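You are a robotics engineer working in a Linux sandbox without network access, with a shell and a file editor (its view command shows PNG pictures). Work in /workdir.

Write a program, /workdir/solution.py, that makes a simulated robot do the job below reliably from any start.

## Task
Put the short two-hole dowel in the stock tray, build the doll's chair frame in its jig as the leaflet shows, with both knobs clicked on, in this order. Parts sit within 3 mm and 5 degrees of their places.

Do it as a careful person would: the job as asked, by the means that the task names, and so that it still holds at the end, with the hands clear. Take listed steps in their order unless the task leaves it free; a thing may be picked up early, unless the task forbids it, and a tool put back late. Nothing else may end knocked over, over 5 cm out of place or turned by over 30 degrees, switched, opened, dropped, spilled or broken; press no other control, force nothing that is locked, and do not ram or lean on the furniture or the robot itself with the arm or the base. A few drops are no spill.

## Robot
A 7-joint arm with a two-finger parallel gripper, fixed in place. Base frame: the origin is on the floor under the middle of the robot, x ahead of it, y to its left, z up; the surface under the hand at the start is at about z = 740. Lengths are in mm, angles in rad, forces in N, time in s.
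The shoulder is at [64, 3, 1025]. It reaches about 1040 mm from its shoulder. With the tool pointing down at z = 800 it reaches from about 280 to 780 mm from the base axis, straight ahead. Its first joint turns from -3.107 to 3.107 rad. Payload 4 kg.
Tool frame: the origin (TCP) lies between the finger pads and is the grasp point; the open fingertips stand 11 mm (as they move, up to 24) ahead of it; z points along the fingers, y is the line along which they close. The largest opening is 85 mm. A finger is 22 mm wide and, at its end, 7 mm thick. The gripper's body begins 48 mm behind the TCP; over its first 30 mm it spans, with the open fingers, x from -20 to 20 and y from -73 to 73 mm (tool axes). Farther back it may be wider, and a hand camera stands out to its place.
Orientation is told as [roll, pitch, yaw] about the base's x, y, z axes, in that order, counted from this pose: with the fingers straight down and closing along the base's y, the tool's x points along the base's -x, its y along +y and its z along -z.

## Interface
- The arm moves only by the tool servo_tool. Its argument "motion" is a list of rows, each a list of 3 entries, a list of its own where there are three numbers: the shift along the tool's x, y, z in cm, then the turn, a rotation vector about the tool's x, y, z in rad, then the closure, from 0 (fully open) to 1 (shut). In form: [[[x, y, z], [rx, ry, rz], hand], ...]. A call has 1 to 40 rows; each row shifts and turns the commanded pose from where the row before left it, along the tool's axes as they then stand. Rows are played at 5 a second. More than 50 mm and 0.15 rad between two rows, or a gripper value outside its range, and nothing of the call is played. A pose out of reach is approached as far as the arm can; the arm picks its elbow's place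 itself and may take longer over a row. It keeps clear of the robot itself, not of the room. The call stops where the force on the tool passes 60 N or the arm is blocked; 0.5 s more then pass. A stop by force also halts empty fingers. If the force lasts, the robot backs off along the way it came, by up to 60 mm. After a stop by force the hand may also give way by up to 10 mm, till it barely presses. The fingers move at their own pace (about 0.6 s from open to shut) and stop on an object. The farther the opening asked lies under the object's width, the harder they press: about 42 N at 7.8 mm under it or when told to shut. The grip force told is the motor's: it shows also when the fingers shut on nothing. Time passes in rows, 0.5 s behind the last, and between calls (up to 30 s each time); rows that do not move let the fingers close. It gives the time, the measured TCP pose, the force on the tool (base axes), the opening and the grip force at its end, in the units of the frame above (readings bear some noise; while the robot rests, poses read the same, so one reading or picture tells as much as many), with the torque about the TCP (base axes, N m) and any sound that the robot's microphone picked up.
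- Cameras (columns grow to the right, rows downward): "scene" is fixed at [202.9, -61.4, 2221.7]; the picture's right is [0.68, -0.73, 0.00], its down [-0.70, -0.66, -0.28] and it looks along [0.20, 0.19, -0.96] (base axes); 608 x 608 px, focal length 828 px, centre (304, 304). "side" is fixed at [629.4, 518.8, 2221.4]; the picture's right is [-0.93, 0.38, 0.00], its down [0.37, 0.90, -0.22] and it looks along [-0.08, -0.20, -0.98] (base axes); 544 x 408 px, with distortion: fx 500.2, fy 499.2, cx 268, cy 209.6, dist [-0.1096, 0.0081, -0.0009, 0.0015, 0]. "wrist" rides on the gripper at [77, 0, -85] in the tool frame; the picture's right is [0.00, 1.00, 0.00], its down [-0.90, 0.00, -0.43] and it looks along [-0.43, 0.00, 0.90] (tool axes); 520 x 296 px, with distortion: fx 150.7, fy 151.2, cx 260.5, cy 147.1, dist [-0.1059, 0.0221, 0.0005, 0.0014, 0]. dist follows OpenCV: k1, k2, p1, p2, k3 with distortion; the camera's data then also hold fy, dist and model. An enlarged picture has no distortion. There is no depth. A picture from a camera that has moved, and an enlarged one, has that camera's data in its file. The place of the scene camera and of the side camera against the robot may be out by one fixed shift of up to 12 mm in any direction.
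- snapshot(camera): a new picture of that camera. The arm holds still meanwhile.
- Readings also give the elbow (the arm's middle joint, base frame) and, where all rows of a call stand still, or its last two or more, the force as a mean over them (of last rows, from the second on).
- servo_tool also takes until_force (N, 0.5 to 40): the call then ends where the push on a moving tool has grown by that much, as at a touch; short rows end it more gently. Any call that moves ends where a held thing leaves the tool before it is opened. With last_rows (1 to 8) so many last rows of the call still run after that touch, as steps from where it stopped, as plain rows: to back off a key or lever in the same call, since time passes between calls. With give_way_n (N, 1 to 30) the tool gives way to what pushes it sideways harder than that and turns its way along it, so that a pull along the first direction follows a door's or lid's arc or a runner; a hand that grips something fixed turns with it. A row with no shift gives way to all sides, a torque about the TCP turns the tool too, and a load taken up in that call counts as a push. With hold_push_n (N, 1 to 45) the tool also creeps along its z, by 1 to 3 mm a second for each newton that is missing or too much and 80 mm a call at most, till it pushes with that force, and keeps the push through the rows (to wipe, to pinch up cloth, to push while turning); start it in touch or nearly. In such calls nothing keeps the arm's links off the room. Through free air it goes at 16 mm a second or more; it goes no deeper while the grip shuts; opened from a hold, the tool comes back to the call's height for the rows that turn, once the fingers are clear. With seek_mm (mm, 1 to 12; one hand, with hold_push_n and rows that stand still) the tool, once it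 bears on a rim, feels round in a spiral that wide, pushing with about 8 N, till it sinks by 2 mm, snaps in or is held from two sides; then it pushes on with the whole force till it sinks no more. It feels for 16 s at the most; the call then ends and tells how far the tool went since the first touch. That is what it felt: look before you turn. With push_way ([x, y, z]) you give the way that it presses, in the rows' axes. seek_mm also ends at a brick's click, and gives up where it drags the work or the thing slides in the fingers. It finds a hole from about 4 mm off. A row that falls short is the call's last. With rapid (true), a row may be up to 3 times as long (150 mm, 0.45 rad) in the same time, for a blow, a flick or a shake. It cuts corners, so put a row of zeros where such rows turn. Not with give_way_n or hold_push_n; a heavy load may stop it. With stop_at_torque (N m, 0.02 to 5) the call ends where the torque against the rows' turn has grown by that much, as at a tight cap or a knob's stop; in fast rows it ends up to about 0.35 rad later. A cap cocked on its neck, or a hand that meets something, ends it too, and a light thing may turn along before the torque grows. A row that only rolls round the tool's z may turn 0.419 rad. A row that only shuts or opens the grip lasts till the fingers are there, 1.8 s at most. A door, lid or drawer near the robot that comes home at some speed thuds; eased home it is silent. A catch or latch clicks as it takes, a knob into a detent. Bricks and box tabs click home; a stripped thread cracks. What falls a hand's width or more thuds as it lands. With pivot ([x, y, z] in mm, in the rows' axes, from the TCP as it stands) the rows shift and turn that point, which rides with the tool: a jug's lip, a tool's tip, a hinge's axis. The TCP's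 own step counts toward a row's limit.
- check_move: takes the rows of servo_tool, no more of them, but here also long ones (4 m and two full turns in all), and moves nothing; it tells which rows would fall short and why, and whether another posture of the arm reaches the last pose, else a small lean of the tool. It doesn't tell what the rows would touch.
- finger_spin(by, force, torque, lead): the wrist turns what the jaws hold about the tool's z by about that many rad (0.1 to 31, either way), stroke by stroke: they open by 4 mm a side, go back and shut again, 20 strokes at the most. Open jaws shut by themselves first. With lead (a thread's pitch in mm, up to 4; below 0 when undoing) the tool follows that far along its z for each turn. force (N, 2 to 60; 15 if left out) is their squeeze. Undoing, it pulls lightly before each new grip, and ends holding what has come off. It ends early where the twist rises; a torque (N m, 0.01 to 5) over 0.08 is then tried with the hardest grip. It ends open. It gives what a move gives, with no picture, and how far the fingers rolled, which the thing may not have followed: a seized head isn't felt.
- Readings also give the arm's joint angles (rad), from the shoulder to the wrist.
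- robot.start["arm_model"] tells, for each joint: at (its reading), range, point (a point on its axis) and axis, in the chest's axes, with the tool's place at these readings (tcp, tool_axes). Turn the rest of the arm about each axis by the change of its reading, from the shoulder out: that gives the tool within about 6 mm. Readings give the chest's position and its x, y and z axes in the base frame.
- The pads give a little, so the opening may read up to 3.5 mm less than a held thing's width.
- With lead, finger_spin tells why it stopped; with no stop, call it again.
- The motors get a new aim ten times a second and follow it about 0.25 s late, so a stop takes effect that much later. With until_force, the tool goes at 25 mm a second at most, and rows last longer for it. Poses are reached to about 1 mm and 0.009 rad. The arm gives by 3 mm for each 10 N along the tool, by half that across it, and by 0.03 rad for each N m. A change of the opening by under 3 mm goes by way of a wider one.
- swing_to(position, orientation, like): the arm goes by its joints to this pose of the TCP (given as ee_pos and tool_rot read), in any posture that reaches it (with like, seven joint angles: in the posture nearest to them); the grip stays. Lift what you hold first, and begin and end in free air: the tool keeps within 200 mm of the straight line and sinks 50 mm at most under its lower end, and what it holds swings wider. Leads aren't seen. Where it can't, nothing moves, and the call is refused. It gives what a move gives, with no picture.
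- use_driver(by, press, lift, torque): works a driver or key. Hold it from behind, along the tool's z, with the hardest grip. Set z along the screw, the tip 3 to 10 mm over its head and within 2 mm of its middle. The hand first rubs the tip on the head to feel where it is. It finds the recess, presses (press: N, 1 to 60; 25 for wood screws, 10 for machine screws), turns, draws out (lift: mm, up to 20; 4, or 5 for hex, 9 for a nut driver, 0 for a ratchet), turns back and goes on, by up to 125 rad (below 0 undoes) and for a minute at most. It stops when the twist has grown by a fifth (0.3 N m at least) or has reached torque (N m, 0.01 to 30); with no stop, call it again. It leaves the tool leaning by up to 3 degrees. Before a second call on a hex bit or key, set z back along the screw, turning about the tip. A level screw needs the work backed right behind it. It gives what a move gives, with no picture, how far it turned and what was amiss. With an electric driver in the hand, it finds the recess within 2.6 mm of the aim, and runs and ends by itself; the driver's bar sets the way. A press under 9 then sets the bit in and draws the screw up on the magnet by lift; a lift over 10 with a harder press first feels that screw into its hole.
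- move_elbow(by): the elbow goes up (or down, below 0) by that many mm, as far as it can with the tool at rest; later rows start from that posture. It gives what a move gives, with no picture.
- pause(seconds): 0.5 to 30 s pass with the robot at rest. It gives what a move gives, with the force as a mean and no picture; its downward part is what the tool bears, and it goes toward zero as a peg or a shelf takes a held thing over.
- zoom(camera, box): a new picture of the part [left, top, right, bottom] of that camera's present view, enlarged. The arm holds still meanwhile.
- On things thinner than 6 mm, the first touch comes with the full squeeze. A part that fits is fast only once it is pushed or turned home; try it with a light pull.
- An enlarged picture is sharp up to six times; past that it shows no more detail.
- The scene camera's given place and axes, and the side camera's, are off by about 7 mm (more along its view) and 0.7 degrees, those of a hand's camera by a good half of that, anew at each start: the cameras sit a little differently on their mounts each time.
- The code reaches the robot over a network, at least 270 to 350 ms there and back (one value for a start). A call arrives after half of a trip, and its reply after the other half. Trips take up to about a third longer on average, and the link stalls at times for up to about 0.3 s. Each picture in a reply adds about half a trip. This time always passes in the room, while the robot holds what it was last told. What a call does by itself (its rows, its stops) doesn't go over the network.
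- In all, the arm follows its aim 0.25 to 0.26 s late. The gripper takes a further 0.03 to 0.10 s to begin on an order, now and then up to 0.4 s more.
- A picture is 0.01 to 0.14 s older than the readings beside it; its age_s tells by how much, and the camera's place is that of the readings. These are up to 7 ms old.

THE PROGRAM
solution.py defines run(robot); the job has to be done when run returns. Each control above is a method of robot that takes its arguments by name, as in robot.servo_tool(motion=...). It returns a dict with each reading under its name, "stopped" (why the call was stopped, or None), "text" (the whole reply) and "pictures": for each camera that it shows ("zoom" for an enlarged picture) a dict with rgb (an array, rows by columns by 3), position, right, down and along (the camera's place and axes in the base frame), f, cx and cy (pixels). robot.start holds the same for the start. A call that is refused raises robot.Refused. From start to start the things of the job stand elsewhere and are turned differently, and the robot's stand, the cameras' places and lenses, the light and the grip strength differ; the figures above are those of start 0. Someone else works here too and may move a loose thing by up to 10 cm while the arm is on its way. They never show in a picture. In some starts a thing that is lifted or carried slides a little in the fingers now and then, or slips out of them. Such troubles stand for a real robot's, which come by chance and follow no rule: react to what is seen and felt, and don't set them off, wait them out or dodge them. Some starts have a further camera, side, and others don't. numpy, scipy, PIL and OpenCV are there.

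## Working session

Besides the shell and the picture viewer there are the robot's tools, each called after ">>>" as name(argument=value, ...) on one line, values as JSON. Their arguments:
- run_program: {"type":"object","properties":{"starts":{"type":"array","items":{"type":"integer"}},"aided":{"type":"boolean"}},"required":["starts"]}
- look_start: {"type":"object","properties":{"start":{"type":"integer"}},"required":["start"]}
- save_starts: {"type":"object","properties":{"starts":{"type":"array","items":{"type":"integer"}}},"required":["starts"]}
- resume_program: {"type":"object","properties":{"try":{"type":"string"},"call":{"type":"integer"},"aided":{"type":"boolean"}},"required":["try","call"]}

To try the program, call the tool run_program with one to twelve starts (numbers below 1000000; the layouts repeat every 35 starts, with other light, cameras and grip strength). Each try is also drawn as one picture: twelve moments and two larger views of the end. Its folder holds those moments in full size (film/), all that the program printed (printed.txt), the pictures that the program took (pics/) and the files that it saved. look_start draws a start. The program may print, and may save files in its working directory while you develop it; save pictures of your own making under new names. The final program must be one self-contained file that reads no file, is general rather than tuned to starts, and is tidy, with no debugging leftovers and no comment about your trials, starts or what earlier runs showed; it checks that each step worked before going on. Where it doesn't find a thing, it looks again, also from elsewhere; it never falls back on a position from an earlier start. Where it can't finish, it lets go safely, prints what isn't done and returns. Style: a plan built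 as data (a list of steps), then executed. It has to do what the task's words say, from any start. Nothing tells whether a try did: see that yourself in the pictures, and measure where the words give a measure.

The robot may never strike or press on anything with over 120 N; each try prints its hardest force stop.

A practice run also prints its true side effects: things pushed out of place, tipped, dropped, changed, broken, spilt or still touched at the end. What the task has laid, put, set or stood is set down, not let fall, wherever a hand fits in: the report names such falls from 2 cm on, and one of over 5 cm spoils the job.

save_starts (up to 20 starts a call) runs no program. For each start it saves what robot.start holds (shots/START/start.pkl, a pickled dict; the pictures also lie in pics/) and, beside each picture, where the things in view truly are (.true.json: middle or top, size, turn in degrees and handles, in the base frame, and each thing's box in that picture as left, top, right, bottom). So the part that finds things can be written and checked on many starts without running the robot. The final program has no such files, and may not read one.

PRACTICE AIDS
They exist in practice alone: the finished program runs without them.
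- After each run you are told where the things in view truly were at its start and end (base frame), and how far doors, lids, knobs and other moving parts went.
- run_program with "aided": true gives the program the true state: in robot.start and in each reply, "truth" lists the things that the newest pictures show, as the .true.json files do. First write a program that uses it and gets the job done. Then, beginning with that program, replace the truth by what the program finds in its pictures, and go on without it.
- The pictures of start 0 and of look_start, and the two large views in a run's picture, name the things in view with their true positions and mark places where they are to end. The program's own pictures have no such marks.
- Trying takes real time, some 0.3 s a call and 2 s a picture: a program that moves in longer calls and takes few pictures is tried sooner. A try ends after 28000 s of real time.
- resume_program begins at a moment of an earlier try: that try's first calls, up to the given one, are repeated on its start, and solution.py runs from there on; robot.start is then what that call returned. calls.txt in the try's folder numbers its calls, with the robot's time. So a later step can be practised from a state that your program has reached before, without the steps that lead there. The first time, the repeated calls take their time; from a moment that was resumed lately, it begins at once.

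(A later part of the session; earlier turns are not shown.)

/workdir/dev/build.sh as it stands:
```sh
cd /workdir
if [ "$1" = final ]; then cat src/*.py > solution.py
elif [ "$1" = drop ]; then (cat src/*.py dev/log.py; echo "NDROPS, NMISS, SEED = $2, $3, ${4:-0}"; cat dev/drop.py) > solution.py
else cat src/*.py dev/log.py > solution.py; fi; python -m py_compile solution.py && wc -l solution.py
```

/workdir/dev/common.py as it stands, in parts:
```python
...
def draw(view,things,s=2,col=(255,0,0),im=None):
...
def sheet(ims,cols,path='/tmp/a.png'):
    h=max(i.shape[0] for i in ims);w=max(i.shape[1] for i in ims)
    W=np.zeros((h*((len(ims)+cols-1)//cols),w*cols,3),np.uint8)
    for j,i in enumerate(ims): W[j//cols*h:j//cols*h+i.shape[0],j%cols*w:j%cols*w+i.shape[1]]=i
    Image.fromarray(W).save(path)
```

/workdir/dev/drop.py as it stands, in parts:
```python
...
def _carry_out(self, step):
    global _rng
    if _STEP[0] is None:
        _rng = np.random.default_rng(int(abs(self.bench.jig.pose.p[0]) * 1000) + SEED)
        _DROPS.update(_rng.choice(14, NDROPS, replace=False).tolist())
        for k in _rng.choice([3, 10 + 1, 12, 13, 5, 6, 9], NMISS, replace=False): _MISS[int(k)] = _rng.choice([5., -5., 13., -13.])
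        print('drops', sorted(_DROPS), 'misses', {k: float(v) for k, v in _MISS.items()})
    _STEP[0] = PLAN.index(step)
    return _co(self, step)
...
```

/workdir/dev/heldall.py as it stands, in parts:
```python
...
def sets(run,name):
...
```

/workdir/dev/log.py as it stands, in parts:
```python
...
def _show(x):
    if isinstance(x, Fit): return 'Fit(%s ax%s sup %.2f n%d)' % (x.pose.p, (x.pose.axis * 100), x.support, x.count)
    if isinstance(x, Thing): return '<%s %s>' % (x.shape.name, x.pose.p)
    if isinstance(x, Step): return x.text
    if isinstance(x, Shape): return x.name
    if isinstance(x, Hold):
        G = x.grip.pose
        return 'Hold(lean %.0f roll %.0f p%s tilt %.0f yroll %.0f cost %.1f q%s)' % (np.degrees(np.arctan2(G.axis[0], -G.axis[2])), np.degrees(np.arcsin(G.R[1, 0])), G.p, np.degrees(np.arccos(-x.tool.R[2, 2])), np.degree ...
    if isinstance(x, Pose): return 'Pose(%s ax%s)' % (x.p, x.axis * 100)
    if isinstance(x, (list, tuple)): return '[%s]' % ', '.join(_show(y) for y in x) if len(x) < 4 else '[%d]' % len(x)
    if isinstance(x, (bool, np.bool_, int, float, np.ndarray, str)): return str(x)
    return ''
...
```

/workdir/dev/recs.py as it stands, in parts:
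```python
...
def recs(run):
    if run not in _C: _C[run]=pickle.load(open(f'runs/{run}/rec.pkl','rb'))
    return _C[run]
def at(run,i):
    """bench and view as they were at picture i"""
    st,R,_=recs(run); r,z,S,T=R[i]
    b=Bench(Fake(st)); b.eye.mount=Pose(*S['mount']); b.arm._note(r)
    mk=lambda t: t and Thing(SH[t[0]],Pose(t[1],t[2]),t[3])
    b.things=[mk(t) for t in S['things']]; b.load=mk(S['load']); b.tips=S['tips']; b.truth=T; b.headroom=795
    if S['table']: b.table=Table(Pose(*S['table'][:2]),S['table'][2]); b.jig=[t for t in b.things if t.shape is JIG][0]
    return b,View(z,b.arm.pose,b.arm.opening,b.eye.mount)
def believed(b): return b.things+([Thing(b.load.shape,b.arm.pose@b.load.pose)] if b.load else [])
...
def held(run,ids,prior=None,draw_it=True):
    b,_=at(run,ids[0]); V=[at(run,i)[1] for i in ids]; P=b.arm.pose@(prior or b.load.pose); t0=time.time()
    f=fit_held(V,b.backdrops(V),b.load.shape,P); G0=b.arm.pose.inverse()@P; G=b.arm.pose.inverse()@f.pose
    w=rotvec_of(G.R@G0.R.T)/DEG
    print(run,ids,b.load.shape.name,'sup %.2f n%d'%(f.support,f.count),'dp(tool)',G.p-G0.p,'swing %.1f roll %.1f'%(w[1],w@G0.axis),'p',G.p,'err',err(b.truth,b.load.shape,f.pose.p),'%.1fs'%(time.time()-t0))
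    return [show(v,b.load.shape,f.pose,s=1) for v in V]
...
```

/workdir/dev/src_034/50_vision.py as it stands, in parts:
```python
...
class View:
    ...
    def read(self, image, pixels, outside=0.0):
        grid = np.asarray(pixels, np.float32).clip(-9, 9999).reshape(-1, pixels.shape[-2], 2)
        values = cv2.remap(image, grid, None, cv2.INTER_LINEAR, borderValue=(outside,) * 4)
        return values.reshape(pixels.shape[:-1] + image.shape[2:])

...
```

View /workdir/runs/034_start32/film.png

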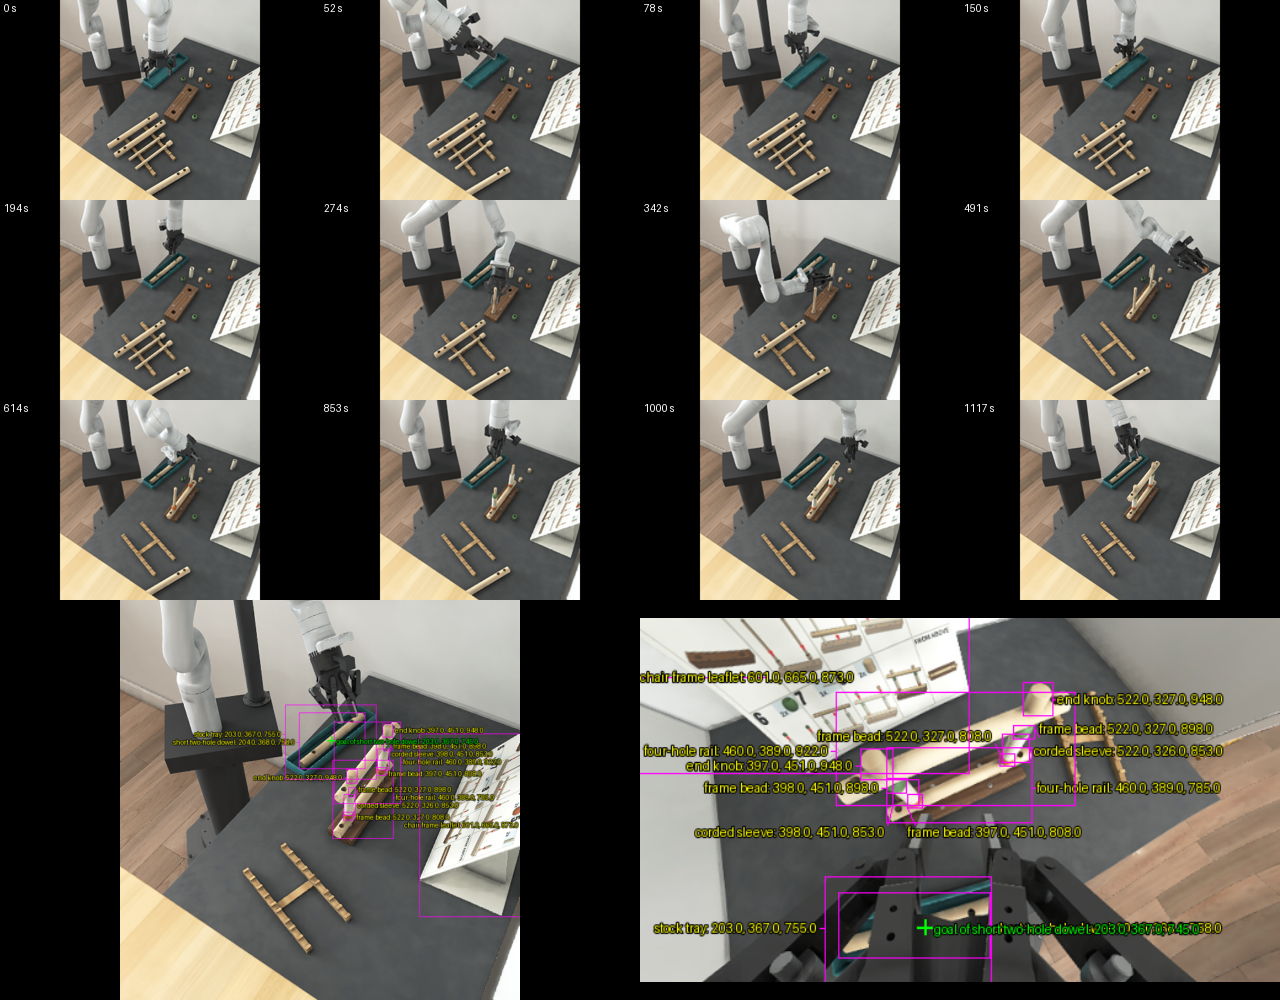

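```bash
cd /workdir; grep -A22 "> fit_in  stand the first" runs/034_start32/log.txt | cut -c1-170 | sed 's/   */ /g' | head -24; cat > /tmp/h.py <<'E'
exec(open('/workdir/dev/heldall.py').read())
ims=[]
for ids,ok in list(sets('034_start32','rod'))[:2]: ims+=held('034_start32',ids)
sheet(ims,2)
E
python /tmp/h.py; sed -i 's/_rng.choice(14,/_rng.choice(13,/; s/\[3, 10 + 1, 12, 13, 5, 6, 9\]/[3, 10, 11, 12, 5, 6, 9]/; s/    if _STEP\[0\] is None:/    if _STEP[0] is None and "truth" in self.arm.robot.start:/' dev/drop.py
```

```text
 219.8 #75 > fit_in stand the first rod in the jig
 219.8 #75 > carry_to [36] 146.0
 219.8 #75 > travel [30]
 232.3 #76 . swing_to 0 [ 736.6 498.2 1044.8] F [-0.5 -0.2 -0.1] w 12.2 27.2 
 232.3 #76 REFUSED swing_to it found no way there; nothing moved from [0.66, 0.75, 0.01, 1.31, -1.1, -0.06, -0.14] to [1.2, 0.47, 0.0, 1.79, -1.71, -1.34, 0.6
 236.4 #77 . swing_to 0 [ 648.6 455.4 1092.3] F [-0.2 0.2 0.4] w 12.2 26.8 
 239.3 #78 . swing_to 0 [ 505.8 321.5 1124.4] F [-0.5 -0.5 -0.1] w 12.2 26.7 
 241.0 #79 . swing_to 0 [ 509.4 330.6 1006.2] F [-0.5 -0.5 -0.3] w 12.2 27.0 
 241.0 #79 < travel Hold(lean 75 roll -0 p[-9.7 0. 16.2] tilt 75 yroll -0 cost 0.1 q[ 1.2 0.7 0. 1.8 -1.7 -1.3 0.7]) cpu 8
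 242.5 #80 . servo_tool 3 [ 509.5 330.8 1006.8] F [ 0. -0.3 -0.2] w 12.2 26.5 
 242.5 #80 < carry_to Pose([521.7 326.5 847. ] ax[ -0. -0. 100.]) cpu 8
 242.5 #80 > enter stand the first rod in the jig [0. 0. 0.]
 244.8 #81 . servo_tool 7 [509.5 331.8 898.8] F [ 0.1 -0.1 -0.4] w 12.2 27.3 
 244.8 #81 > measure_load 
 244.8 #82 . zoom rec 21
 244.8 #83 . zoom rec 22
 244.8 #83 > fit_held [, ] [[[0 0 0 ... 0 0 0]
 [0 0 0 ... 0 0 0]
 [0 0 0 ... 0 0 0]
 ...
 [1 1 1 ... 1 1 1]
 [1 1 1 ... 1 1 1]
 [1 1 1 ... 1 1 1]], [[1 1 1 ... 1 1 1]
--Traceback (most recent call last):
  File "/tmp/h.py", line 4, in <module>
    sheet(ims,2)
    ~~~~~^^^^^^^
  File "<string>", line 25, in sheet
ValueError: max() iterable argument is empty
```

View /tmp/a.png

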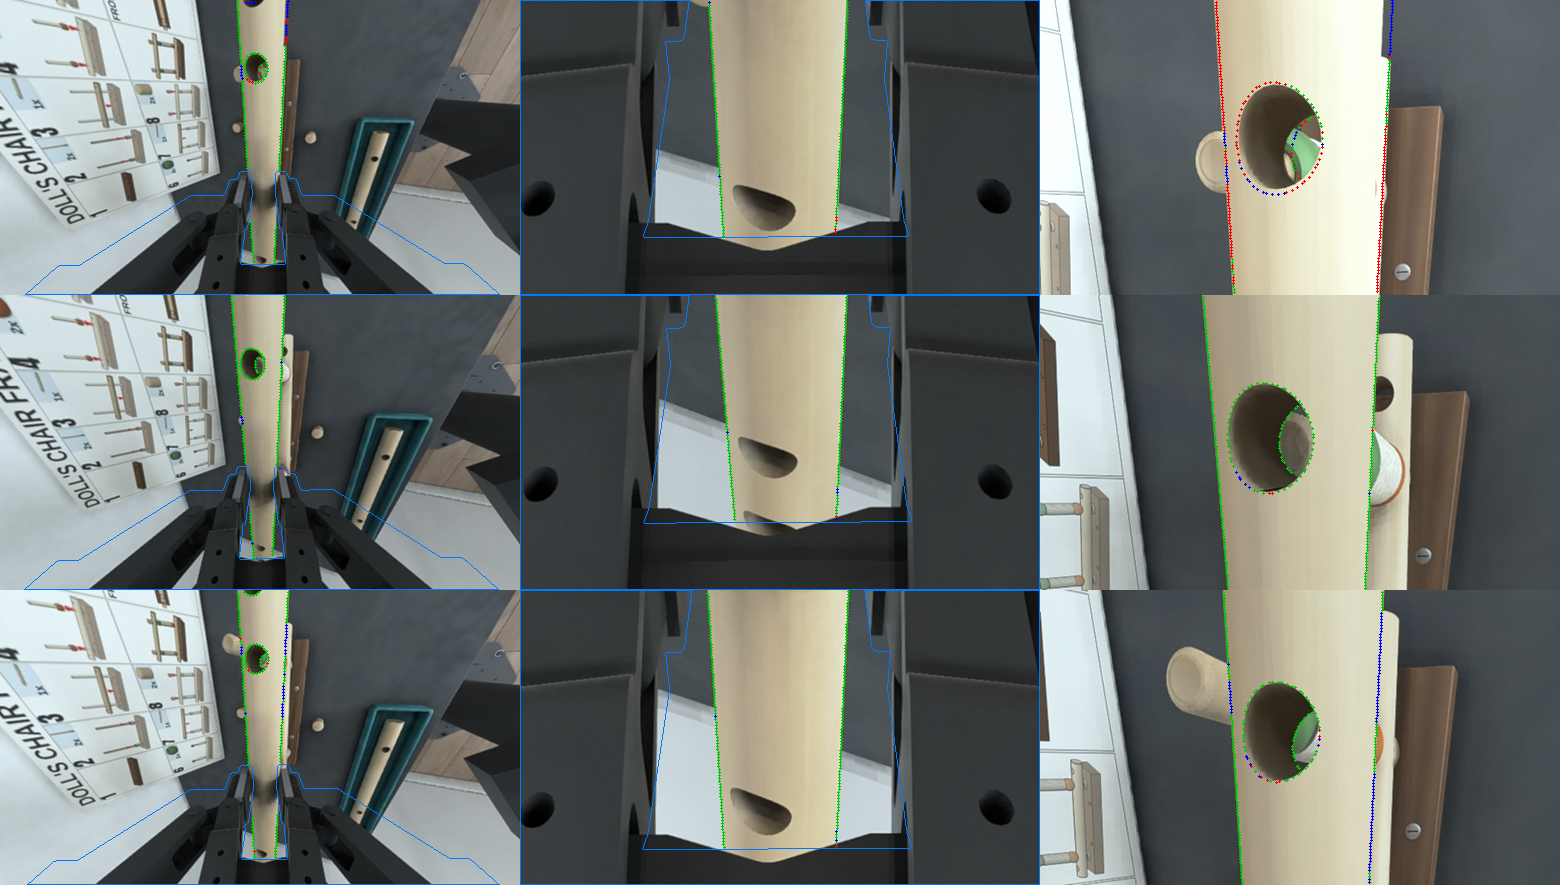

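```bash
cd /workdir; sed -i "s/^    if isinstance(x, Fit): return/    if isinstance(x, np.ndarray) and x.ndim > 1: return ''\n&/" dev/log.py; grep "< fit_held" runs/034_start32/log.txt | head -4 | sed 's/   */ /g'; cat > /tmp/h.py <<'E'
exec(open('/workdir/dev/recs.py').read())
ims=[]
for ids in ([21,22],[23,24]): ims+=held('034_start32',ids)
for i in (21,22,23,24):
    b,v=at('034_start32',i); ims.append(draw(v,believed(b)[-1:],1))
sheet(ims,4)
E
python /tmp/h.py
```

```text
 153.0 #54 < fit_held Fit([203.8 366.8 801.1] ax[ 58.9 -80.8 0.4] sup 1.00 n129) 
 244.8 #83 < fit_held Fit([524.4 326.6 877.7] ax[-20.2 6.8 97.7] sup 0.80 n141) cpu 3
 261.2 #90 < fit_held Fit([521. 326.6 893.9] ax[ 0.9 0.2 100. ] sup 1.00 n207) 
 335.0 #121 < fit_held Fit([397.2 451.9 884. ] ax[ 0.2 0.3 100. ] sup 0.84 n218) 
034_start32 [21, 22] rod sup 0.80 n141 dp(tool) [-6.53 -0.09  4.62] swing 12.3 roll -6.2 p [-16.22  -0.09  20.82] err [ 1.4 -0.4 -8.3] 2.7s
034_start32 [23, 24] rod sup 1.00 n207 dp(tool) [ 7.26  0.08 -4.48] swing -0.6 roll 2.3 p [-8.96 -0.01 16.35] err [-1.   0.6 -0.1] 0.7s
```

View /tmp/a.png

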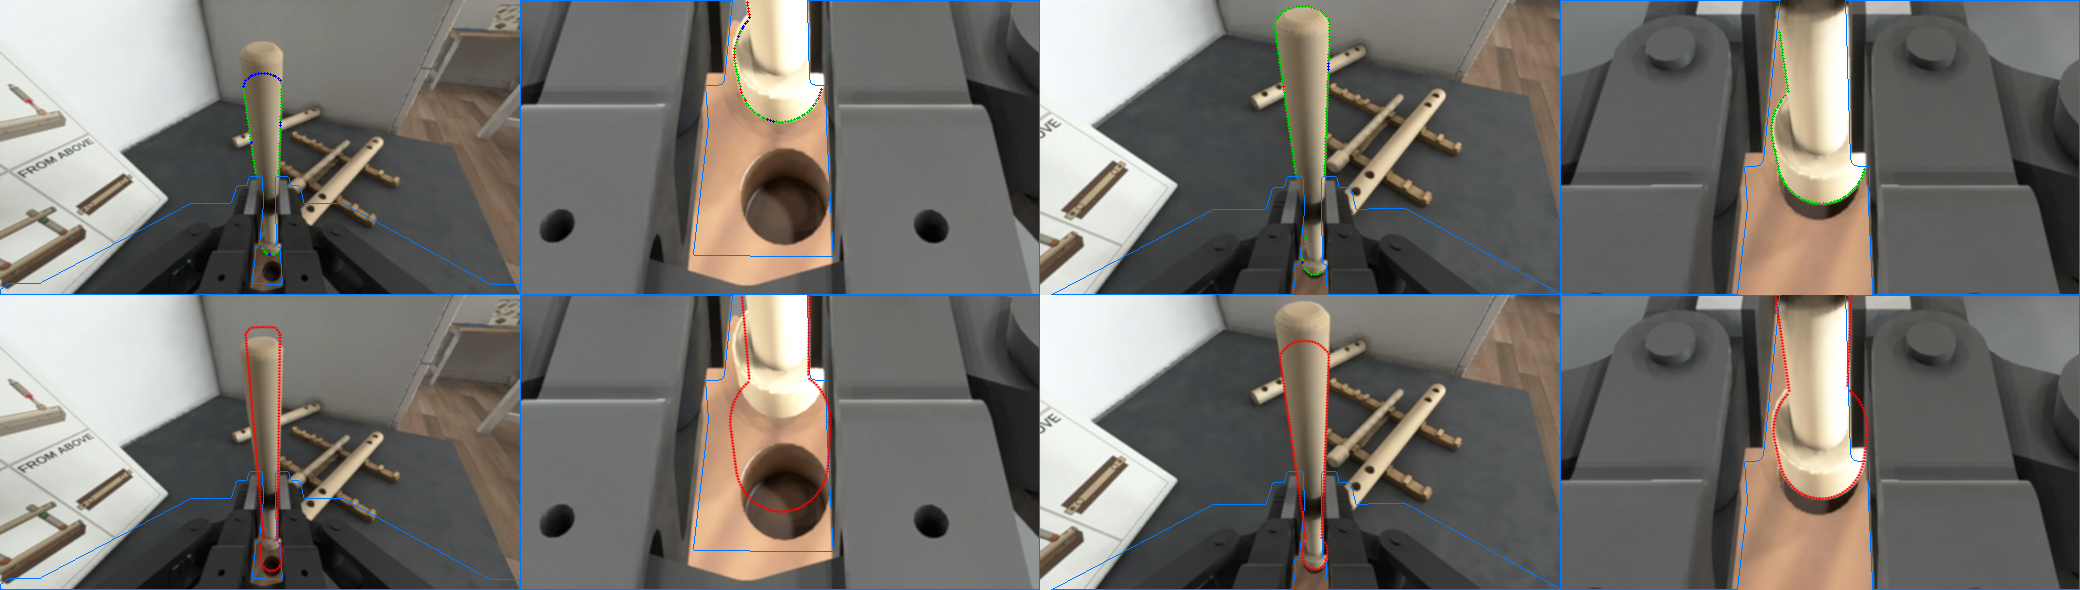

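```bash
cd /workdir; sh dev/build.sh final; python -m pyflakes solution.py 2>&1 | head; awk 'length>120{print FNR}' solution.py; grep -n "open(\|pickle\|truth\|print(" solution.py; python - <<'E'
import ast,re
s=open('/workdir/solution.py').read(); t=ast.parse(s)
names=[n.name for n in ast.walk(t) if isinstance(n,(ast.FunctionDef,ast.ClassDef))]+[x.id for n in t.body if isinstance(n,ast.Assign) for tg in n.targets for x in ast.walk(tg) if isinstance(x,ast.Name)]
print('unused',[n for n in names if len(re.findall(r'\b%s\b'%n,s))<2])
E
diff -r src dev/src_034
```

```text
2078 solution.py
python3.13: No module named pyflakes
1974:            print("%s: no click was heard" % step.text)
2017:                print("%s: %s" % (step.text, why))
2077:        print("Stopped: %s. Not done: %s." % (why, "; ".join(step.text for step in remaining)))
unused ['__matmul__']
```

>>> run_program(starts=[255,256,257,258,259,260,261,262,263,264,265,266])

```text
start 255: the program ran to its end; ended at 990 s after 402 calls; force stops 0; side effects: none; picture: runs/035_start255/film.png
truly, at the start (base frame, mm): short two-hole dowel middle [620.0, -53.0, 753.0], turned -51.0 degrees; stock tray inside top [403.0, 262.0, 745.0], turned -45.0 degrees; knobbed rod middle [755.0, 11.0, 758.0], turned 44.0 degrees; four-hole rail middle [716.0, -22.0, 765.0], turned -46.0 degrees; frame bead middle [439.0, 555.0, 751.0], turned 147.0 degrees; frame bead middle [550.0, 260.0, 751.0], turned 29.0 degrees; corded sleeve middle [365.0, 471.0, 774.0], turned -18.0 degrees; knobbed rod middle [791.0, 47.0, 758.0], turned 44.0 degrees; four-hole rail middle [826.0, 84.0, 765.0], turned -46.0 degrees; frame bead middle [617.0, 468.0, 751.0], turned 64.0 degrees; frame bead middle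 [500.0, 531.0, 751.0], turned 115.0 degrees; corded sleeve middle [259.0, 436.0, 774.0], turned -125.0 degrees; end knob middle [299.0, 513.0, 752.0], turned 152.0 degrees; end knob middle [367.0, 594.0, 752.0], turned -138.0 degrees; stock tray middle [403.0, 262.0, 755.0], turned -45.0 degrees
truly, at the end (base frame, mm): short two-hole dowel middle [402.0, 262.0, 758.0], turned -45.0 degrees; stock tray inside top [403.0, 262.0, 745.0], turned -45.0 degrees; knobbed rod middle [539.0, 380.0, 847.0], turned 67.0 degrees; four-hole rail middle [601.0, 318.0, 922.0], turned -45.0 degrees; frame bead middle [538.0, 381.0, 808.0], turned 117.0 degrees; frame bead middle [538.0, 380.0, 898.0], turned 29.0 degrees; corded sleeve middle [663.0, 257.0, 853.0], turned -77.0 degrees; knobbed rod middle [663.0, 256.0, 847.0], turned 45.0 degrees; four-hole rail middle [601.0, 319.0, 785.0], turned -45.0 degrees; frame bead middle [663.0, 256.0, 808.0], turned 53.0 degrees; frame bead middle [663.0, 257.0, 898.0], turned 75.0 degrees; corded sleeve middle [538.0, 381.0, 853.0], turned -175.0 degrees; end knob middle [539.0, 380.0, 948.0], turned 122.0 degrees; end knob middle [663.0, 256.0, 948.0], turned 131.0 degrees; stock tray middle [403.0, 262.0, 755.0], turned -45.0 degrees; long dowel rest middle [751.0, 12.0, 748.0], turned -46.0 degrees

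start 256: the program ran to its end; ended at 1154 s after 463 calls; force stops 0; side effects: none; picture: runs/035_start256/film.png
truly, at the start (base frame, mm): short two-hole dowel middle [602.0, -32.0, 753.0], turned 135.0 degrees; stock tray inside top [491.0, 244.0, 745.0], turned 126.0 degrees; knobbed rod middle [781.0, 46.0, 758.0], turned 32.0 degrees; four-hole rail middle [737.0, 21.0, 765.0], turned -58.0 degrees; frame bead middle [238.0, 573.0, 751.0], turned -49.0 degrees; frame bead middle [416.0, 546.0, 751.0], turned 163.0 degrees; corded sleeve middle [260.0, 381.0, 774.0], turned -88.0 degrees; knobbed rod middle [824.0, 73.0, 758.0], turned 32.0 degrees; four-hole rail middle [887.0, 157.0, 753.0], turned -46.0 degrees; frame bead middle [441.0, 473.0, 751.0], turned 85.0 degrees; frame bead middle [303.0, 342.0, 751.0], turned -43.0 degrees; corded sleeve middle [589.0, 472.0, 774.0], turned -133.0 degrees; end knob middle [510.0, 539.0, 752.0], turned -56.0 degrees; end knob middle [364.0, 600.0, 752.0], turned -178.0 degrees; stock tray middle [491.0, 244.0, 755.0], turned 126.0 degrees
truly, at the end (base frame, mm): short two-hole dowel middle [489.0, 244.0, 758.0], turned 125.0 degrees; stock tray inside top [491.0, 244.0, 745.0], turned 126.0 degrees; knobbed rod middle [539.0, 381.0, 847.0], turned 68.0 degrees; four-hole rail middle [601.0, 319.0, 785.0], turned -45.0 degrees; frame bead middle [663.0, 256.0, 808.0], turned 170.0 degrees; frame bead middle [663.0, 256.0, 898.0], turned 112.0 degrees; corded sleeve middle [539.0, 380.0, 853.0], turned -148.0 degrees; knobbed rod middle [663.0, 256.0, 847.0], turned 41.0 degrees; four-hole rail middle [601.0, 318.0, 922.0], turned -45.0 degrees; frame bead middle [539.0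, 381.0, 808.0], turned 55.0 degrees; frame bead middle [539.0, 381.0, 898.0], turned -32.0 degrees; corded sleeve middle [664.0, 256.0, 853.0], turned -163.0 degrees; end knob middle [663.0, 256.0, 948.0], turned -125.0 degrees; end knob middle [539.0, 381.0, 948.0], turned 92.0 degrees; stock tray middle [491.0, 244.0, 755.0], turned 126.0 degrees; long dowel rest middle [779.0, 48.0, 748.0], turned -58.0 degrees
thread the upper rail on by its inner holes: the rail had to be moved first

start 257: the program ran to its end; ended at 1021 s after 416 calls; force stops 0; side effects: none; picture: runs/035_start257/film.png
truly, at the start (base frame, mm): short two-hole dowel middle [491.0, 67.0, 753.0], turned -45.0 degrees; stock tray inside top [332.0, 332.0, 745.0], turned -45.0 degrees; knobbed rod middle [697.0, 97.0, 758.0], turned 53.0 degrees; four-hole rail middle [664.0, 58.0, 765.0], turned -37.0 degrees; frame bead middle [221.0, 662.0, 751.0], turned 150.0 degrees; frame bead middle [304.0, 737.0, 751.0], turned 129.0 degrees; corded sleeve middle [421.0, 510.0, 774.0], turned 134.0 degrees; knobbed rod middle [728.0, 137.0, 758.0], turned 53.0 degrees; four-hole rail middle [845.0, 185.0, 753.0], turned -62.0 degrees; frame bead middle [369.0, 430.0, 751.0], turned -83.0 degrees; frame bead middle [471.0, 322.0, 751.0], turned -43.0 degrees; corded sleeve middle [339.0, 611.0, 774.0], turned -137.0 degrees; end knob middle [555.0, 538.0, 752.0], turned 34.0 degrees; end knob middle [350.0, 532.0, 752.0], turned -2.0 degrees; stock tray middle [332.0, 332.0, 755.0], turned -45.0 degrees
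truly, at the end (base frame, mm): short two-hole dowel middle [332.0, 332.0, 758.0], turned -45.0 degrees; stock tray inside top [332.0, 332.0, 745.0], turned -45.0 degrees; knobbed rod middle [468.0, 451.0, 847.0], turned 90.0 degrees; four-hole rail middle [530.0, 389.0, 785.0], turned 135.0 degrees; frame bead middle [592.0, 327.0, 808.0], turned 80.0 degrees; frame bead middle [592.0, 327.0, 898.0], turned 119.0 degrees; corded sleeve middle [467.0, 452.0, 853.0], turned 144.0 degrees; knobbed rod middle [592.0, 327.0, 847.0], turned 59.0 degrees; four-hole rail middle [530.0, 389.0, 922.0], turned -45.0 degrees; frame bead middle [468.0, 452.0, 808.0], turned -53.0 degrees; frame bead middle [468.0, 452.0, 898.0], turned -83.0 degrees; corded sleeve middle [593.0, 327.0, 853.0], turned -178.0 degrees; end knob middle [592.0, 327.0, 948.0], turned -16.0 degrees; end knob middle [468.0, 451.0, 948.0], turned 8.0 degrees; stock tray middle [332.0, 332.0, 755.0], turned -45.0 degrees; long dowel rest middle [693.0, 96.0, 748.0], turned -37.0 degrees

start 258: the program ran to its end; ended at 1066 s after 404 calls; force stops 0; side effects: none; picture: runs/035_start258/film.png
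truly, at the start (base frame, mm): short two-hole dowel middle [273.0, -465.0, 753.0], turned -101.0 degrees; stock tray inside top [323.0, -37.0, 745.0], turned 95.0 degrees; knobbed rod middle [437.0, -403.0, 758.0], turned 0.0 degrees; four-hole rail middle [386.0, -400.0, 765.0], turned -90.0 degrees; frame bead middle [318.0, 212.0, 751.0], turned 41.0 degrees; frame bead middle [425.0, -112.0, 751.0], turned -20.0 degrees; corded sleeve middle [579.0, 148.0, 774.0], turned 28.0 degrees; knobbed rod middle [488.0, -403.0, 758.0], turned 0.0 degrees; four-hole rail middle [610.0, -460.0, 753.0], turned 102.0 degrees; frame bead middle [573.0, -29.0, 751.0], turned 85.0 degrees; frame bead middle [427.0, 154.0, 751.0], turned -163.0 degrees; corded sleeve middle [513.0, 329.0, 774.0], turned -154.0 degrees; end knob middle [369.0, 281.0, 752.0], turned 133.0 degrees; end knob middle [662.0, 145.0, 752.0], turned -36.0 degrees; chair frame leaflet middle [769.0, -100.0, 873.0], turned -90.0 degrees; stock tray middle [323.0, -37.0, 755.0], turned 95.0 degrees
truly, at the end (base frame, mm): short two-hole dowel middle [324.0, -38.0, 758.0], turned -85.0 degrees; stock tray inside top [323.0, -37.0, 745.0], turned 95.0 degrees; knobbed rod middle [500.0, -13.0, 847.0], turned 66.0 degrees; four-hole rail middle [500.0, -101.0, 785.0], turned -90.0 degrees; frame bead middle [500.0, -188.0, 808.0], turned -78.0 degrees; frame bead middle [499.0, -13.0, 898.0], turned 10.0 degrees; corded sleeve middle [499.0, -188.0, 853.0], turned -21.0 degrees; knobbed rod middle [500.0, -189.0, 847.0], turned 67.0 degrees; four-hole rail middle [500.0, -101.0, 922.0], turned 90.0 degrees; frame bead middle [500.0, -13.0, 808.0], turned 126.0 degrees; frame bead middle [500.0, -189.0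, 898.0], turned 117.0 degrees; corded sleeve middle [499.0, -13.0, 853.0], turned -174.0 degrees; end knob middle [500.0, -189.0, 948.0], turned 62.0 degrees; end knob middle [500.0, -13.0, 948.0], turned -86.0 degrees; stock tray middle [323.0, -37.0, 755.0], turned 95.0 degrees; long dowel rest middle [434.0, -400.0, 748.0], turned -90.0 degrees

start 259: the program ran to its end; ended at 1056 s after 407 calls; force stops 0; side effects: none; picture: runs/035_start259/film.png
truly, at the start (base frame, mm): short two-hole dowel middle [292.0, -384.0, 765.0], turned -87.0 degrees; stock tray inside top [320.0, 0.0, 745.0], turned -90.0 degrees; knobbed rod middle [399.0, -381.0, 758.0], turned 3.0 degrees; four-hole rail middle [348.0, -381.0, 765.0], turned -87.0 degrees; frame bead middle [587.0, -133.0, 751.0], turned 17.0 degrees; frame bead middle [423.0, 155.0, 751.0], turned 118.0 degrees; corded sleeve middle [419.0, -171.0, 774.0], turned -73.0 degrees; knobbed rod middle [450.0, -378.0, 758.0], turned 3.0 degrees; four-hole rail middle [501.0, -373.0, 765.0], turned -87.0 degrees; frame bead middle [492.0, 129.0, 751.0], turned 38.0 degrees; frame bead middle [428.0, -20.0, 751.0], turned -173.0 degrees; corded sleeve middle [544.0, 228.0, 774.0], turned -108.0 degrees; end knob middle [414.0, -72.0, 752.0], turned -172.0 degrees; end knob middle [659.0, 160.0, 752.0], turned 178.0 degrees; stock tray middle [320.0, 0.0, 755.0], turned -90.0 degrees; chair frame leaflet middle [763.0, -154.0, 873.0], turned -88.0 degrees
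truly, at the end (base frame, mm): short two-hole dowel middle [319.0, -2.0, 758.0], turned -90.0 degrees; stock tray inside top [320.0, 0.0, 745.0], turned -90.0 degrees; knobbed rod middle [500.0, -13.0, 847.0], turned 67.0 degrees; four-hole rail middle [500.0, -101.0, 922.0], turned -90.0 degrees; frame bead middle [500.0, -189.0, 808.0], turned 17.0 degrees; frame bead middle [500.0, -188.0, 898.0], turned 28.0 degrees; corded sleeve middle [500.0, -12.0, 853.0], turned -63.0 degrees; knobbed rod middle [500.0, -189.0, 847.0], turned 46.0 degrees; four-hole rail middle [500.0, -101.0, 785.0], turned -90.0 degrees; frame bead middle [500.0, -12.0, 808.0], turned 8.0 degrees; frame bead middle [500.0, -12.0, 898.0], turned 177.0 degrees; corded sleeve middle [499.0, -189.0, 853.0], turned -168.0 degrees; end knob middle [500.0, -13.0, 948.0], turned -172.0 degrees; end knob middle [500.0, -188.0, 948.0], turned 108.0 degrees; stock tray middle [320.0, 0.0, 755.0], turned -90.0 degrees; long dowel rest middle [398.0, -378.0, 748.0], turned -87.0 degrees

start 260: the program ran to its end; ended at 1122 s after 455 calls; force stops 0; side effects: none; picture: runs/035_start260/film.png
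truly, at the start (base frame, mm): short two-hole dowel middle [573.0, -26.0, 765.0], turned -54.0 degrees; stock tray inside top [284.0, 341.0, 745.0], turned -35.0 degrees; knobbed rod middle [661.0, 34.0, 758.0], turned 36.0 degrees; four-hole rail middle [619.0, 7.0, 765.0], turned -54.0 degrees; frame bead middle [279.0, 616.0, 751.0], turned -36.0 degrees; frame bead middle [157.0, 623.0, 751.0], turned -67.0 degrees; corded sleeve middle [538.0, 418.0, 774.0], turned -6.0 degrees; knobbed rod middle [703.0, 64.0, 758.0], turned 36.0 degrees; four-hole rail middle [742.0, 96.0, 765.0], turned -54.0 degrees; frame bead middle [305.0, 539.0, 751.0], turned -129.0 degrees; frame bead middle [384.0, 502.0, 751.0], turned -121.0 degrees; corded sleeve middle [463.0, 538.0, 774.0], turned 52.0 degrees; end knob middle [562.0, 352.0, 752.0], turned 78.0 degrees; end knob middle [384.0, 624.0, 752.0], turned -17.0 degrees; stock tray middle [284.0, 341.0, 755.0], turned -35.0 degrees
truly, at the end (base frame, mm): short two-hole dowel middle [285.0, 341.0, 758.0], turned -35.0 degrees; stock tray inside top [284.0, 341.0, 745.0], turned -35.0 degrees; knobbed rod middle [433.0, 416.0, 847.0], turned 97.0 degrees; four-hole rail middle [496.0, 353.0, 922.0], turned -45.0 degrees; frame bead middle [557.0, 291.0, 808.0], turned -86.0 degrees; frame bead middle [557.0, 291.0, 898.0], turned -117.0 degrees; corded sleeve middle [433.0, 416.0, 853.0], turned -16.0 degrees; knobbed rod middle [558.0, 291.0, 847.0], turned -23.0 degrees; four-hole rail middle [495.0, 353.0, 785.0], turned -45.0 degrees; frame bead middle [433.0, 415.0, 808.0], turned -159.0 degrees; frame bead middle [433.0, 416.0, 898.0], turned -121.0 degrees; corded sleeve middle [558.0, 291.0, 853.0],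 turned 22.0 degrees; end knob middle [433.0, 416.0, 948.0], turned 49.0 degrees; end knob middle [558.0, 291.0, 948.0], turned -87.0 degrees; stock tray middle [284.0, 341.0, 755.0], turned -35.0 degrees; long dowel rest middle [657.0, 35.0, 748.0], turned -54.0 degrees
click the second knob on: the knob had to be moved first

start 261: the program ran to its end; ended at 1136 s after 436 calls; force stops 0; side effects: none; picture: runs/035_start261/film.png
truly, at the start (base frame, mm): short two-hole dowel middle [314.0, -522.0, 753.0], turned 89.0 degrees; stock tray inside top [329.0, -124.0, 745.0], turned 98.0 degrees; knobbed rod middle [472.0, -477.0, 758.0], turned 8.0 degrees; four-hole rail middle [446.0, -187.0, 753.0], turned 91.0 degrees; frame bead middle [386.0, 147.0, 751.0], turned -115.0 degrees; frame bead middle [608.0, -70.0, 751.0], turned -23.0 degrees; corded sleeve middle [424.0, 79.0, 774.0], turned -31.0 degrees; knobbed rod middle [522.0, -470.0, 758.0], turned 8.0 degrees; four-hole rail middle [611.0, -362.0, 753.0], turned -101.0 degrees; frame bead middle [562.0, 53.0, 751.0], turned 75.0 degrees; frame bead middle [274.0, 229.0, 751.0], turned -131.0 degrees; corded sleeve middle [428.0, 5.0, 774.0], turned -143.0 degrees; end knob middle [633.0, -159.0, 752.0], turned -55.0 degrees; end knob middle [568.0, 121.0, 752.0], turned -40.0 degrees; stock tray middle [329.0, -124.0, 755.0], turned 98.0 degrees; chair frame leaflet middle [809.0, -181.0, 873.0], turned -91.0 degrees
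truly, at the end (base frame, mm): short two-hole dowel middle [330.0, -125.0, 758.0], turned 97.0 degrees; stock tray inside top [329.0, -124.0, 745.0], turned 98.0 degrees; knobbed rod middle [500.0, -62.0, 847.0], turned 63.0 degrees; four-hole rail middle [500.0, -150.0, 922.0], turned 90.0 degrees; frame bead middle [500.0, -62.0, 808.0], turned -65.0 degrees; frame bead middle [499.0, -238.0, 898.0], turned -43.0 degrees; corded sleeve middle [500.0, -238.0, 853.0], turned -51.0 degrees; knobbed rod middle [499.0, -238.0, 847.0], turned 44.0 degrees; four-hole rail middle [500.0, -150.0, 785.0], turned -90.0 degrees; frame bead middle [500.0, -238.0, 808.0], turned 15.0 degrees; frame bead middle [500.0, -62.0, 898.0], turned 139.0 degrees; corded sleeve middle [500.0, -62.0, 853.0], turned -133.0 degrees; end knob middle [499.0, -238.0, 948.0], turned -85.0 degrees; end knob middle [500.0, -62.0, 948.0], turned -41.0 degrees; stock tray middle [329.0, -124.0, 755.0], turned 98.0 degrees; long dowel rest middle [470.0, -475.0, 748.0], turned -82.0 degrees
thread the upper rail on by its inner holes: the rail had to be moved first

start 262: the program ran to its end; ended at 1084 s after 445 calls; force stops 0; side effects: none; picture: runs/035_start262/film.png
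truly, at the start (base frame, mm): short two-hole dowel middle [564.0, 8.0, 765.0], turned -66.0 degrees; stock tray inside top [332.0, 262.0, 745.0], turned -45.0 degrees; knobbed rod middle [663.0, 49.0, 758.0], turned 23.0 degrees; four-hole rail middle [615.0, 31.0, 765.0], turned -66.0 degrees; frame bead middle [376.0, 523.0, 751.0], turned 51.0 degrees; frame bead middle [120.0, 512.0, 751.0], turned 107.0 degrees; corded sleeve middle [402.0, 465.0, 774.0], turned -82.0 degrees; knobbed rod middle [710.0, 69.0, 758.0], turned 23.0 degrees; four-hole rail middle [755.0, 92.0, 765.0], turned -66.0 degrees; frame bead middle [360.0, 577.0, 751.0], turned -156.0 degrees; frame bead middle [420.0, 294.0, 751.0], turned 138.0 degrees; corded sleeve middle [555.0, 446.0, 774.0], turned -48.0 degrees; end knob middle [452.0, 550.0, 752.0], turned -116.0 degrees; end knob middle [161.0, 594.0, 752.0], turned -179.0 degrees; stock tray middle [332.0, 262.0, 755.0], turned -45.0 degrees
truly, at the end (base frame, mm): short two-hole dowel middle [332.0, 263.0, 758.0], turned -45.0 degrees; stock tray inside top [332.0, 262.0, 745.0], turned -45.0 degrees; knobbed rod middle [468.0, 381.0, 847.0], turned 103.0 degrees; four-hole rail middle [530.0, 318.0, 922.0], turned -45.0 degrees; frame bead middle [592.0, 256.0, 808.0], turned 11.0 degrees; frame bead middle [468.0, 381.0, 898.0], turned 44.0 degrees; corded sleeve middle [592.0, 256.0, 853.0], turned -92.0 degrees; knobbed rod middle [592.0, 256.0, 847.0], turned 65.0 degrees; four-hole rail middle [530.0, 318.0, 785.0], turned -45.0 degrees; frame bead middle [468.0, 381.0, 808.0], turned 164.0 degrees; frame bead middle [592.0, 256.0, 898.0], turned 178.0 degrees; corded sleeve middle [469.0, 381.0, 853.0], turned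 -48.0 degrees; end knob middle [592.0, 256.0, 948.0], turned 164.0 degrees; end knob middle [468.0, 381.0, 948.0], turned 141.0 degrees; stock tray middle [332.0, 262.0, 755.0], turned -45.0 degrees; long dowel rest middle [661.0, 51.0, 748.0], turned -66.0 degrees
thread the first green bead on: the green bead did not come between the fingers

start 263: the program ran to its end; ended at 1105 s after 405 calls; force stops 0; side effects: none; picture: runs/035_start263/film.png
truly, at the start (base frame, mm): short two-hole dowel middle [291.0, -432.0, 753.0], turned -91.0 degrees; stock tray inside top [320.0, 0.0, 745.0], turned -90.0 degrees; knobbed rod middle [442.0, -379.0, 758.0], turned -8.0 degrees; four-hole rail middle [392.0, -369.0, 765.0], turned -98.0 degrees; frame bead middle [606.0, -98.0, 751.0], turned 45.0 degrees; frame bead middle [500.0, 341.0, 751.0], turned -97.0 degrees; corded sleeve middle [623.0, -201.0, 774.0], turned -178.0 degrees; knobbed rod middle [493.0, -386.0, 758.0], turned -8.0 degrees; four-hole rail middle [544.0, -390.0, 765.0], turned -98.0 degrees; frame bead middle [567.0, 179.0, 751.0], turned 50.0 degrees; frame bead middle [395.0, -183.0, 751.0], turned -15.0 degrees; corded sleeve middle [335.0, 330.0, 774.0], turned 57.0 degrees; end knob middle [458.0, 113.0, 752.0], turned -17.0 degrees; end knob middle [600.0, 228.0, 752.0], turned 87.0 degrees; stock tray middle [320.0, 0.0, 755.0], turned -90.0 degrees
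truly, at the end (base frame, mm): short two-hole dowel middle [320.0, -2.0, 758.0], turned -90.0 degrees; stock tray inside top [320.0, 0.0, 745.0], turned -90.0 degrees; knobbed rod middle [500.0, -12.0, 847.0], turned 66.0 degrees; four-hole rail middle [500.0, -101.0, 922.0], turned -90.0 degrees; frame bead middle [500.0, -188.0, 808.0], turned 35.0 degrees; frame bead middle [500.0, -188.0, 898.0], turned -137.0 degrees; corded sleeve middle [500.0, -189.0, 853.0], turned 162.0 degrees; knobbed rod middle [500.0, -188.0, 847.0], turned 45.0 degrees; four-hole rail middle [500.0, -100.0, 785.0], turned -90.0 degrees; frame bead middle [500.0, -12.0, 808.0], turned 20.0 degrees; frame bead middle [500.0, -13.0, 898.0], turned 25.0 degrees; corded sleeve middle [500.0, -12.0, 853.0], turned 6.0 degrees; end knob middle [500.0, -13.0, 948.0], turned -17.0 degrees; end knob middle [500.0, -188.0, 948.0], turned 78.0 degrees; stock tray middle [320.0, 0.0, 755.0], turned -90.0 degrees; long dowel rest middle [441.0, -376.0, 748.0], turned -98.0 degrees

start 264: the program ran to its end; ended at 1043 s after 407 calls; force stops 0; side effects: none; picture: runs/035_start264/film.png
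truly, at the start (base frame, mm): short two-hole dowel middle [481.0, -104.0, 765.0], turned -93.0 degrees; stock tray inside top [370.0, 300.0, 745.0], turned -90.0 degrees; knobbed rod middle [588.0, -111.0, 758.0], turned -3.0 degrees; four-hole rail middle [537.0, -106.0, 765.0], turned -93.0 degrees; frame bead middle [631.0, 160.0, 751.0], turned 151.0 degrees; frame bead middle [557.0, 624.0, 751.0], turned -105.0 degrees; corded sleeve middle [631.0, 213.0, 774.0], turned 121.0 degrees; knobbed rod middle [639.0, -113.0, 758.0], turned -3.0 degrees; four-hole rail middle [772.0, -164.0, 753.0], turned 48.0 degrees; frame bead middle [465.0, 204.0, 751.0], turned 29.0 degrees; frame bead middle [641.0, 416.0, 751.0], turned 128.0 degrees; corded sleeve middle [455.0, 430.0, 774.0], turned -158.0 degrees; end knob middle [482.0, 514.0, 752.0], turned 53.0 degrees; end knob middle [477.0, 351.0, 752.0], turned -99.0 degrees; long dowel rest middle [585.0, -108.0, 748.0], turned -93.0 degrees
truly, at the end (base frame, mm): short two-hole dowel middle [370.0, 299.0, 758.0], turned -90.0 degrees; stock tray inside top [370.0, 300.0, 745.0], turned -90.0 degrees; knobbed rod middle [550.0, 288.0, 847.0], turned -22.0 degrees; four-hole rail middle [550.0, 200.0, 785.0], turned 90.0 degrees; frame bead middle [550.0, 112.0, 808.0], turned 141.0 degrees; frame bead middle [550.0, 288.0, 898.0], turned -156.0 degrees; corded sleeve middle [549.0, 112.0, 853.0], turned 121.0 degrees; knobbed rod middle [550.0, 112.0, 847.0], turned 89.0 degrees; four-hole rail middle [550.0, 200.0, 922.0], turned 90.0 degrees; frame bead middle [550.0, 288.0, 808.0], turned 59.0 degrees; frame bead middle [550.0, 112.0, 898.0], turned 68.0 degrees; corded sleeve middle [549.0, 288.0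, 853.0], turned -178.0 degrees; end knob middle [550.0, 112.0, 948.0], turned -47.0 degrees; end knob middle [550.0, 288.0, 948.0], turned -99.0 degrees; stock tray middle [370.0, 300.0, 755.0], turned -90.0 degrees; chair frame leaflet middle [795.0, 228.0, 873.0], turned -87.0 degrees

start 265: the program ran to its end; ended at 1137 s after 444 calls; force stops 0; side effects: none; picture: runs/035_start265/film.png
truly, at the start (base frame, mm): short two-hole dowel middle [340.0, -215.0, 763.0], turned 86.0 degrees; stock tray inside top [349.0, 118.0, 745.0], turned 90.0 degrees; knobbed rod middle [451.0, -369.0, 758.0], turned -6.0 degrees; four-hole rail middle [423.0, -79.0, 753.0], turned -91.0 degrees; frame bead middle [594.0, 14.0, 751.0], turned 6.0 degrees; frame bead middle [558.0, 185.0, 751.0], turned 150.0 degrees; corded sleeve middle [545.0, 238.0, 774.0], turned -49.0 degrees; knobbed rod middle [502.0, -373.0, 758.0], turned -6.0 degrees; four-hole rail middle [581.0, -338.0, 762.0], turned -109.0 degrees; frame bead middle [305.0, 344.0, 751.0], turned 123.0 degrees; frame bead middle [489.0, 228.0, 751.0], turned -6.0 degrees; corded sleeve middle [547.0, 297.0, 774.0], turned -159.0 degrees; end knob middle [437.0, 121.0, 752.0], turned 171.0 degrees; end knob middle [596.0, 349.0, 752.0], turned 97.0 degrees; long dowel rest middle [448.0, -366.0, 748.0], turned -94.0 degrees
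truly, at the end (base frame, mm): short two-hole dowel middle [352.0, 118.0, 758.0], turned -90.0 degrees; stock tray inside top [349.0, 118.0, 745.0], turned 90.0 degrees; knobbed rod middle [500.0, 38.0, 847.0], turned -63.0 degrees; four-hole rail middle [500.0, -49.0, 922.0], turned -90.0 degrees; frame bead middle [500.0, -138.0, 808.0], turned -24.0 degrees; frame bead middle [500.0, -137.0, 898.0], turned 120.0 degrees; corded sleeve middle [501.0, -138.0, 853.0], turned -89.0 degrees; knobbed rod middle [500.0, -138.0, 847.0], turned -92.0 degrees; four-hole rail middle [500.0, -50.0, 785.0], turned 90.0 degrees; frame bead middle [500.0, 38.0, 808.0], turned -146.0 degrees; frame bead middle [500.0, 39.0, 898.0], turned -36.0 degrees; corded sleeve middle [501.0, 39.0, 853.0], turned -180.0 degrees; end knob middle [500.0, 38.0, 948.0], turned 162.0 degrees; end knob middle [500.0, -138.0, 948.0], turned -3.0 degrees; stock tray middle [349.0, 118.0, 755.0], turned 90.0 degrees; long dowel rest middle [449.0, -365.0, 748.0], turned -95.0 degrees

start 266: the program ran to its end; ended at 1145 s after 448 calls; force stops 0; side effects: none; picture: runs/035_start266/film.png
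truly, at the start (base frame, mm): short two-hole dowel middle [635.0, -171.0, 753.0], turned 148.0 degrees; stock tray inside top [382.0, 176.0, 745.0], turned -48.0 degrees; knobbed rod middle [700.0, -11.0, 758.0], turned 45.0 degrees; four-hole rail middle [662.0, -45.0, 765.0], turned -45.0 degrees; frame bead middle [277.0, 380.0, 751.0], turned -7.0 degrees; frame bead middle [354.0, 357.0, 751.0], turned 176.0 degrees; corded sleeve middle [383.0, 409.0, 774.0], turned -162.0 degrees; knobbed rod middle [736.0, 25.0, 758.0], turned 45.0 degrees; four-hole rail middle [764.0, 149.0, 753.0], turned 154.0 degrees; frame bead middle [244.0, 446.0, 751.0], turned -91.0 degrees; frame bead middle [573.0, 337.0, 751.0], turned -46.0 degrees; corded sleeve middle [610.0, 298.0, 774.0], turned -21.0 degrees; end knob middle [518.0, 161.0, 752.0], turned -30.0 degrees; end knob middle [199.0, 373.0, 752.0], turned -35.0 degrees; stock tray middle [382.0, 176.0, 755.0], turned -48.0 degrees; long dowel rest middle [696.0, -11.0, 748.0], turned -45.0 degrees
truly, at the end (base frame, mm): short two-hole dowel middle [387.0, 179.0, 758.0], turned -48.0 degrees; stock tray inside top [382.0, 176.0, 745.0], turned -48.0 degrees; knobbed rod middle [468.0, 310.0, 847.0], turned 91.0 degrees; four-hole rail middle [530.0, 248.0, 785.0], turned 135.0 degrees; frame bead middle [468.0, 310.0, 808.0], turned -34.0 degrees; frame bead middle [468.0, 310.0, 898.0], turned -174.0 degrees; corded sleeve middle [467.0, 310.0, 853.0], turned -162.0 degrees; knobbed rod middle [593.0, 186.0, 847.0], turned 67.0 degrees; four-hole rail middle [531.0, 248.0, 922.0], turned 135.0 degrees; frame bead middle [592.0, 186.0, 808.0], turned -121.0 degrees; frame bead middle [592.0, 185.0,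 898.0], turned -46.0 degrees; corded sleeve middle [593.0, 186.0, 853.0], turned -31.0 degrees; end knob middle [468.0, 310.0, 948.0], turned -9.0 degrees; end knob middle [593.0, 186.0, 948.0], turned -36.0 degrees; stock tray middle [382.0, 176.0, 755.0], turned -48.0 degrees; long dowel rest middle [697.0, -10.0, 748.0], turned -45.0 degrees
put the two-hole dowel in the stock tray: a move was stopped: stopped in row 9: the held thing left the tool; the commanded pose is now the measured one
stand the second rod in the jig: the rod has swung in the fingers
```

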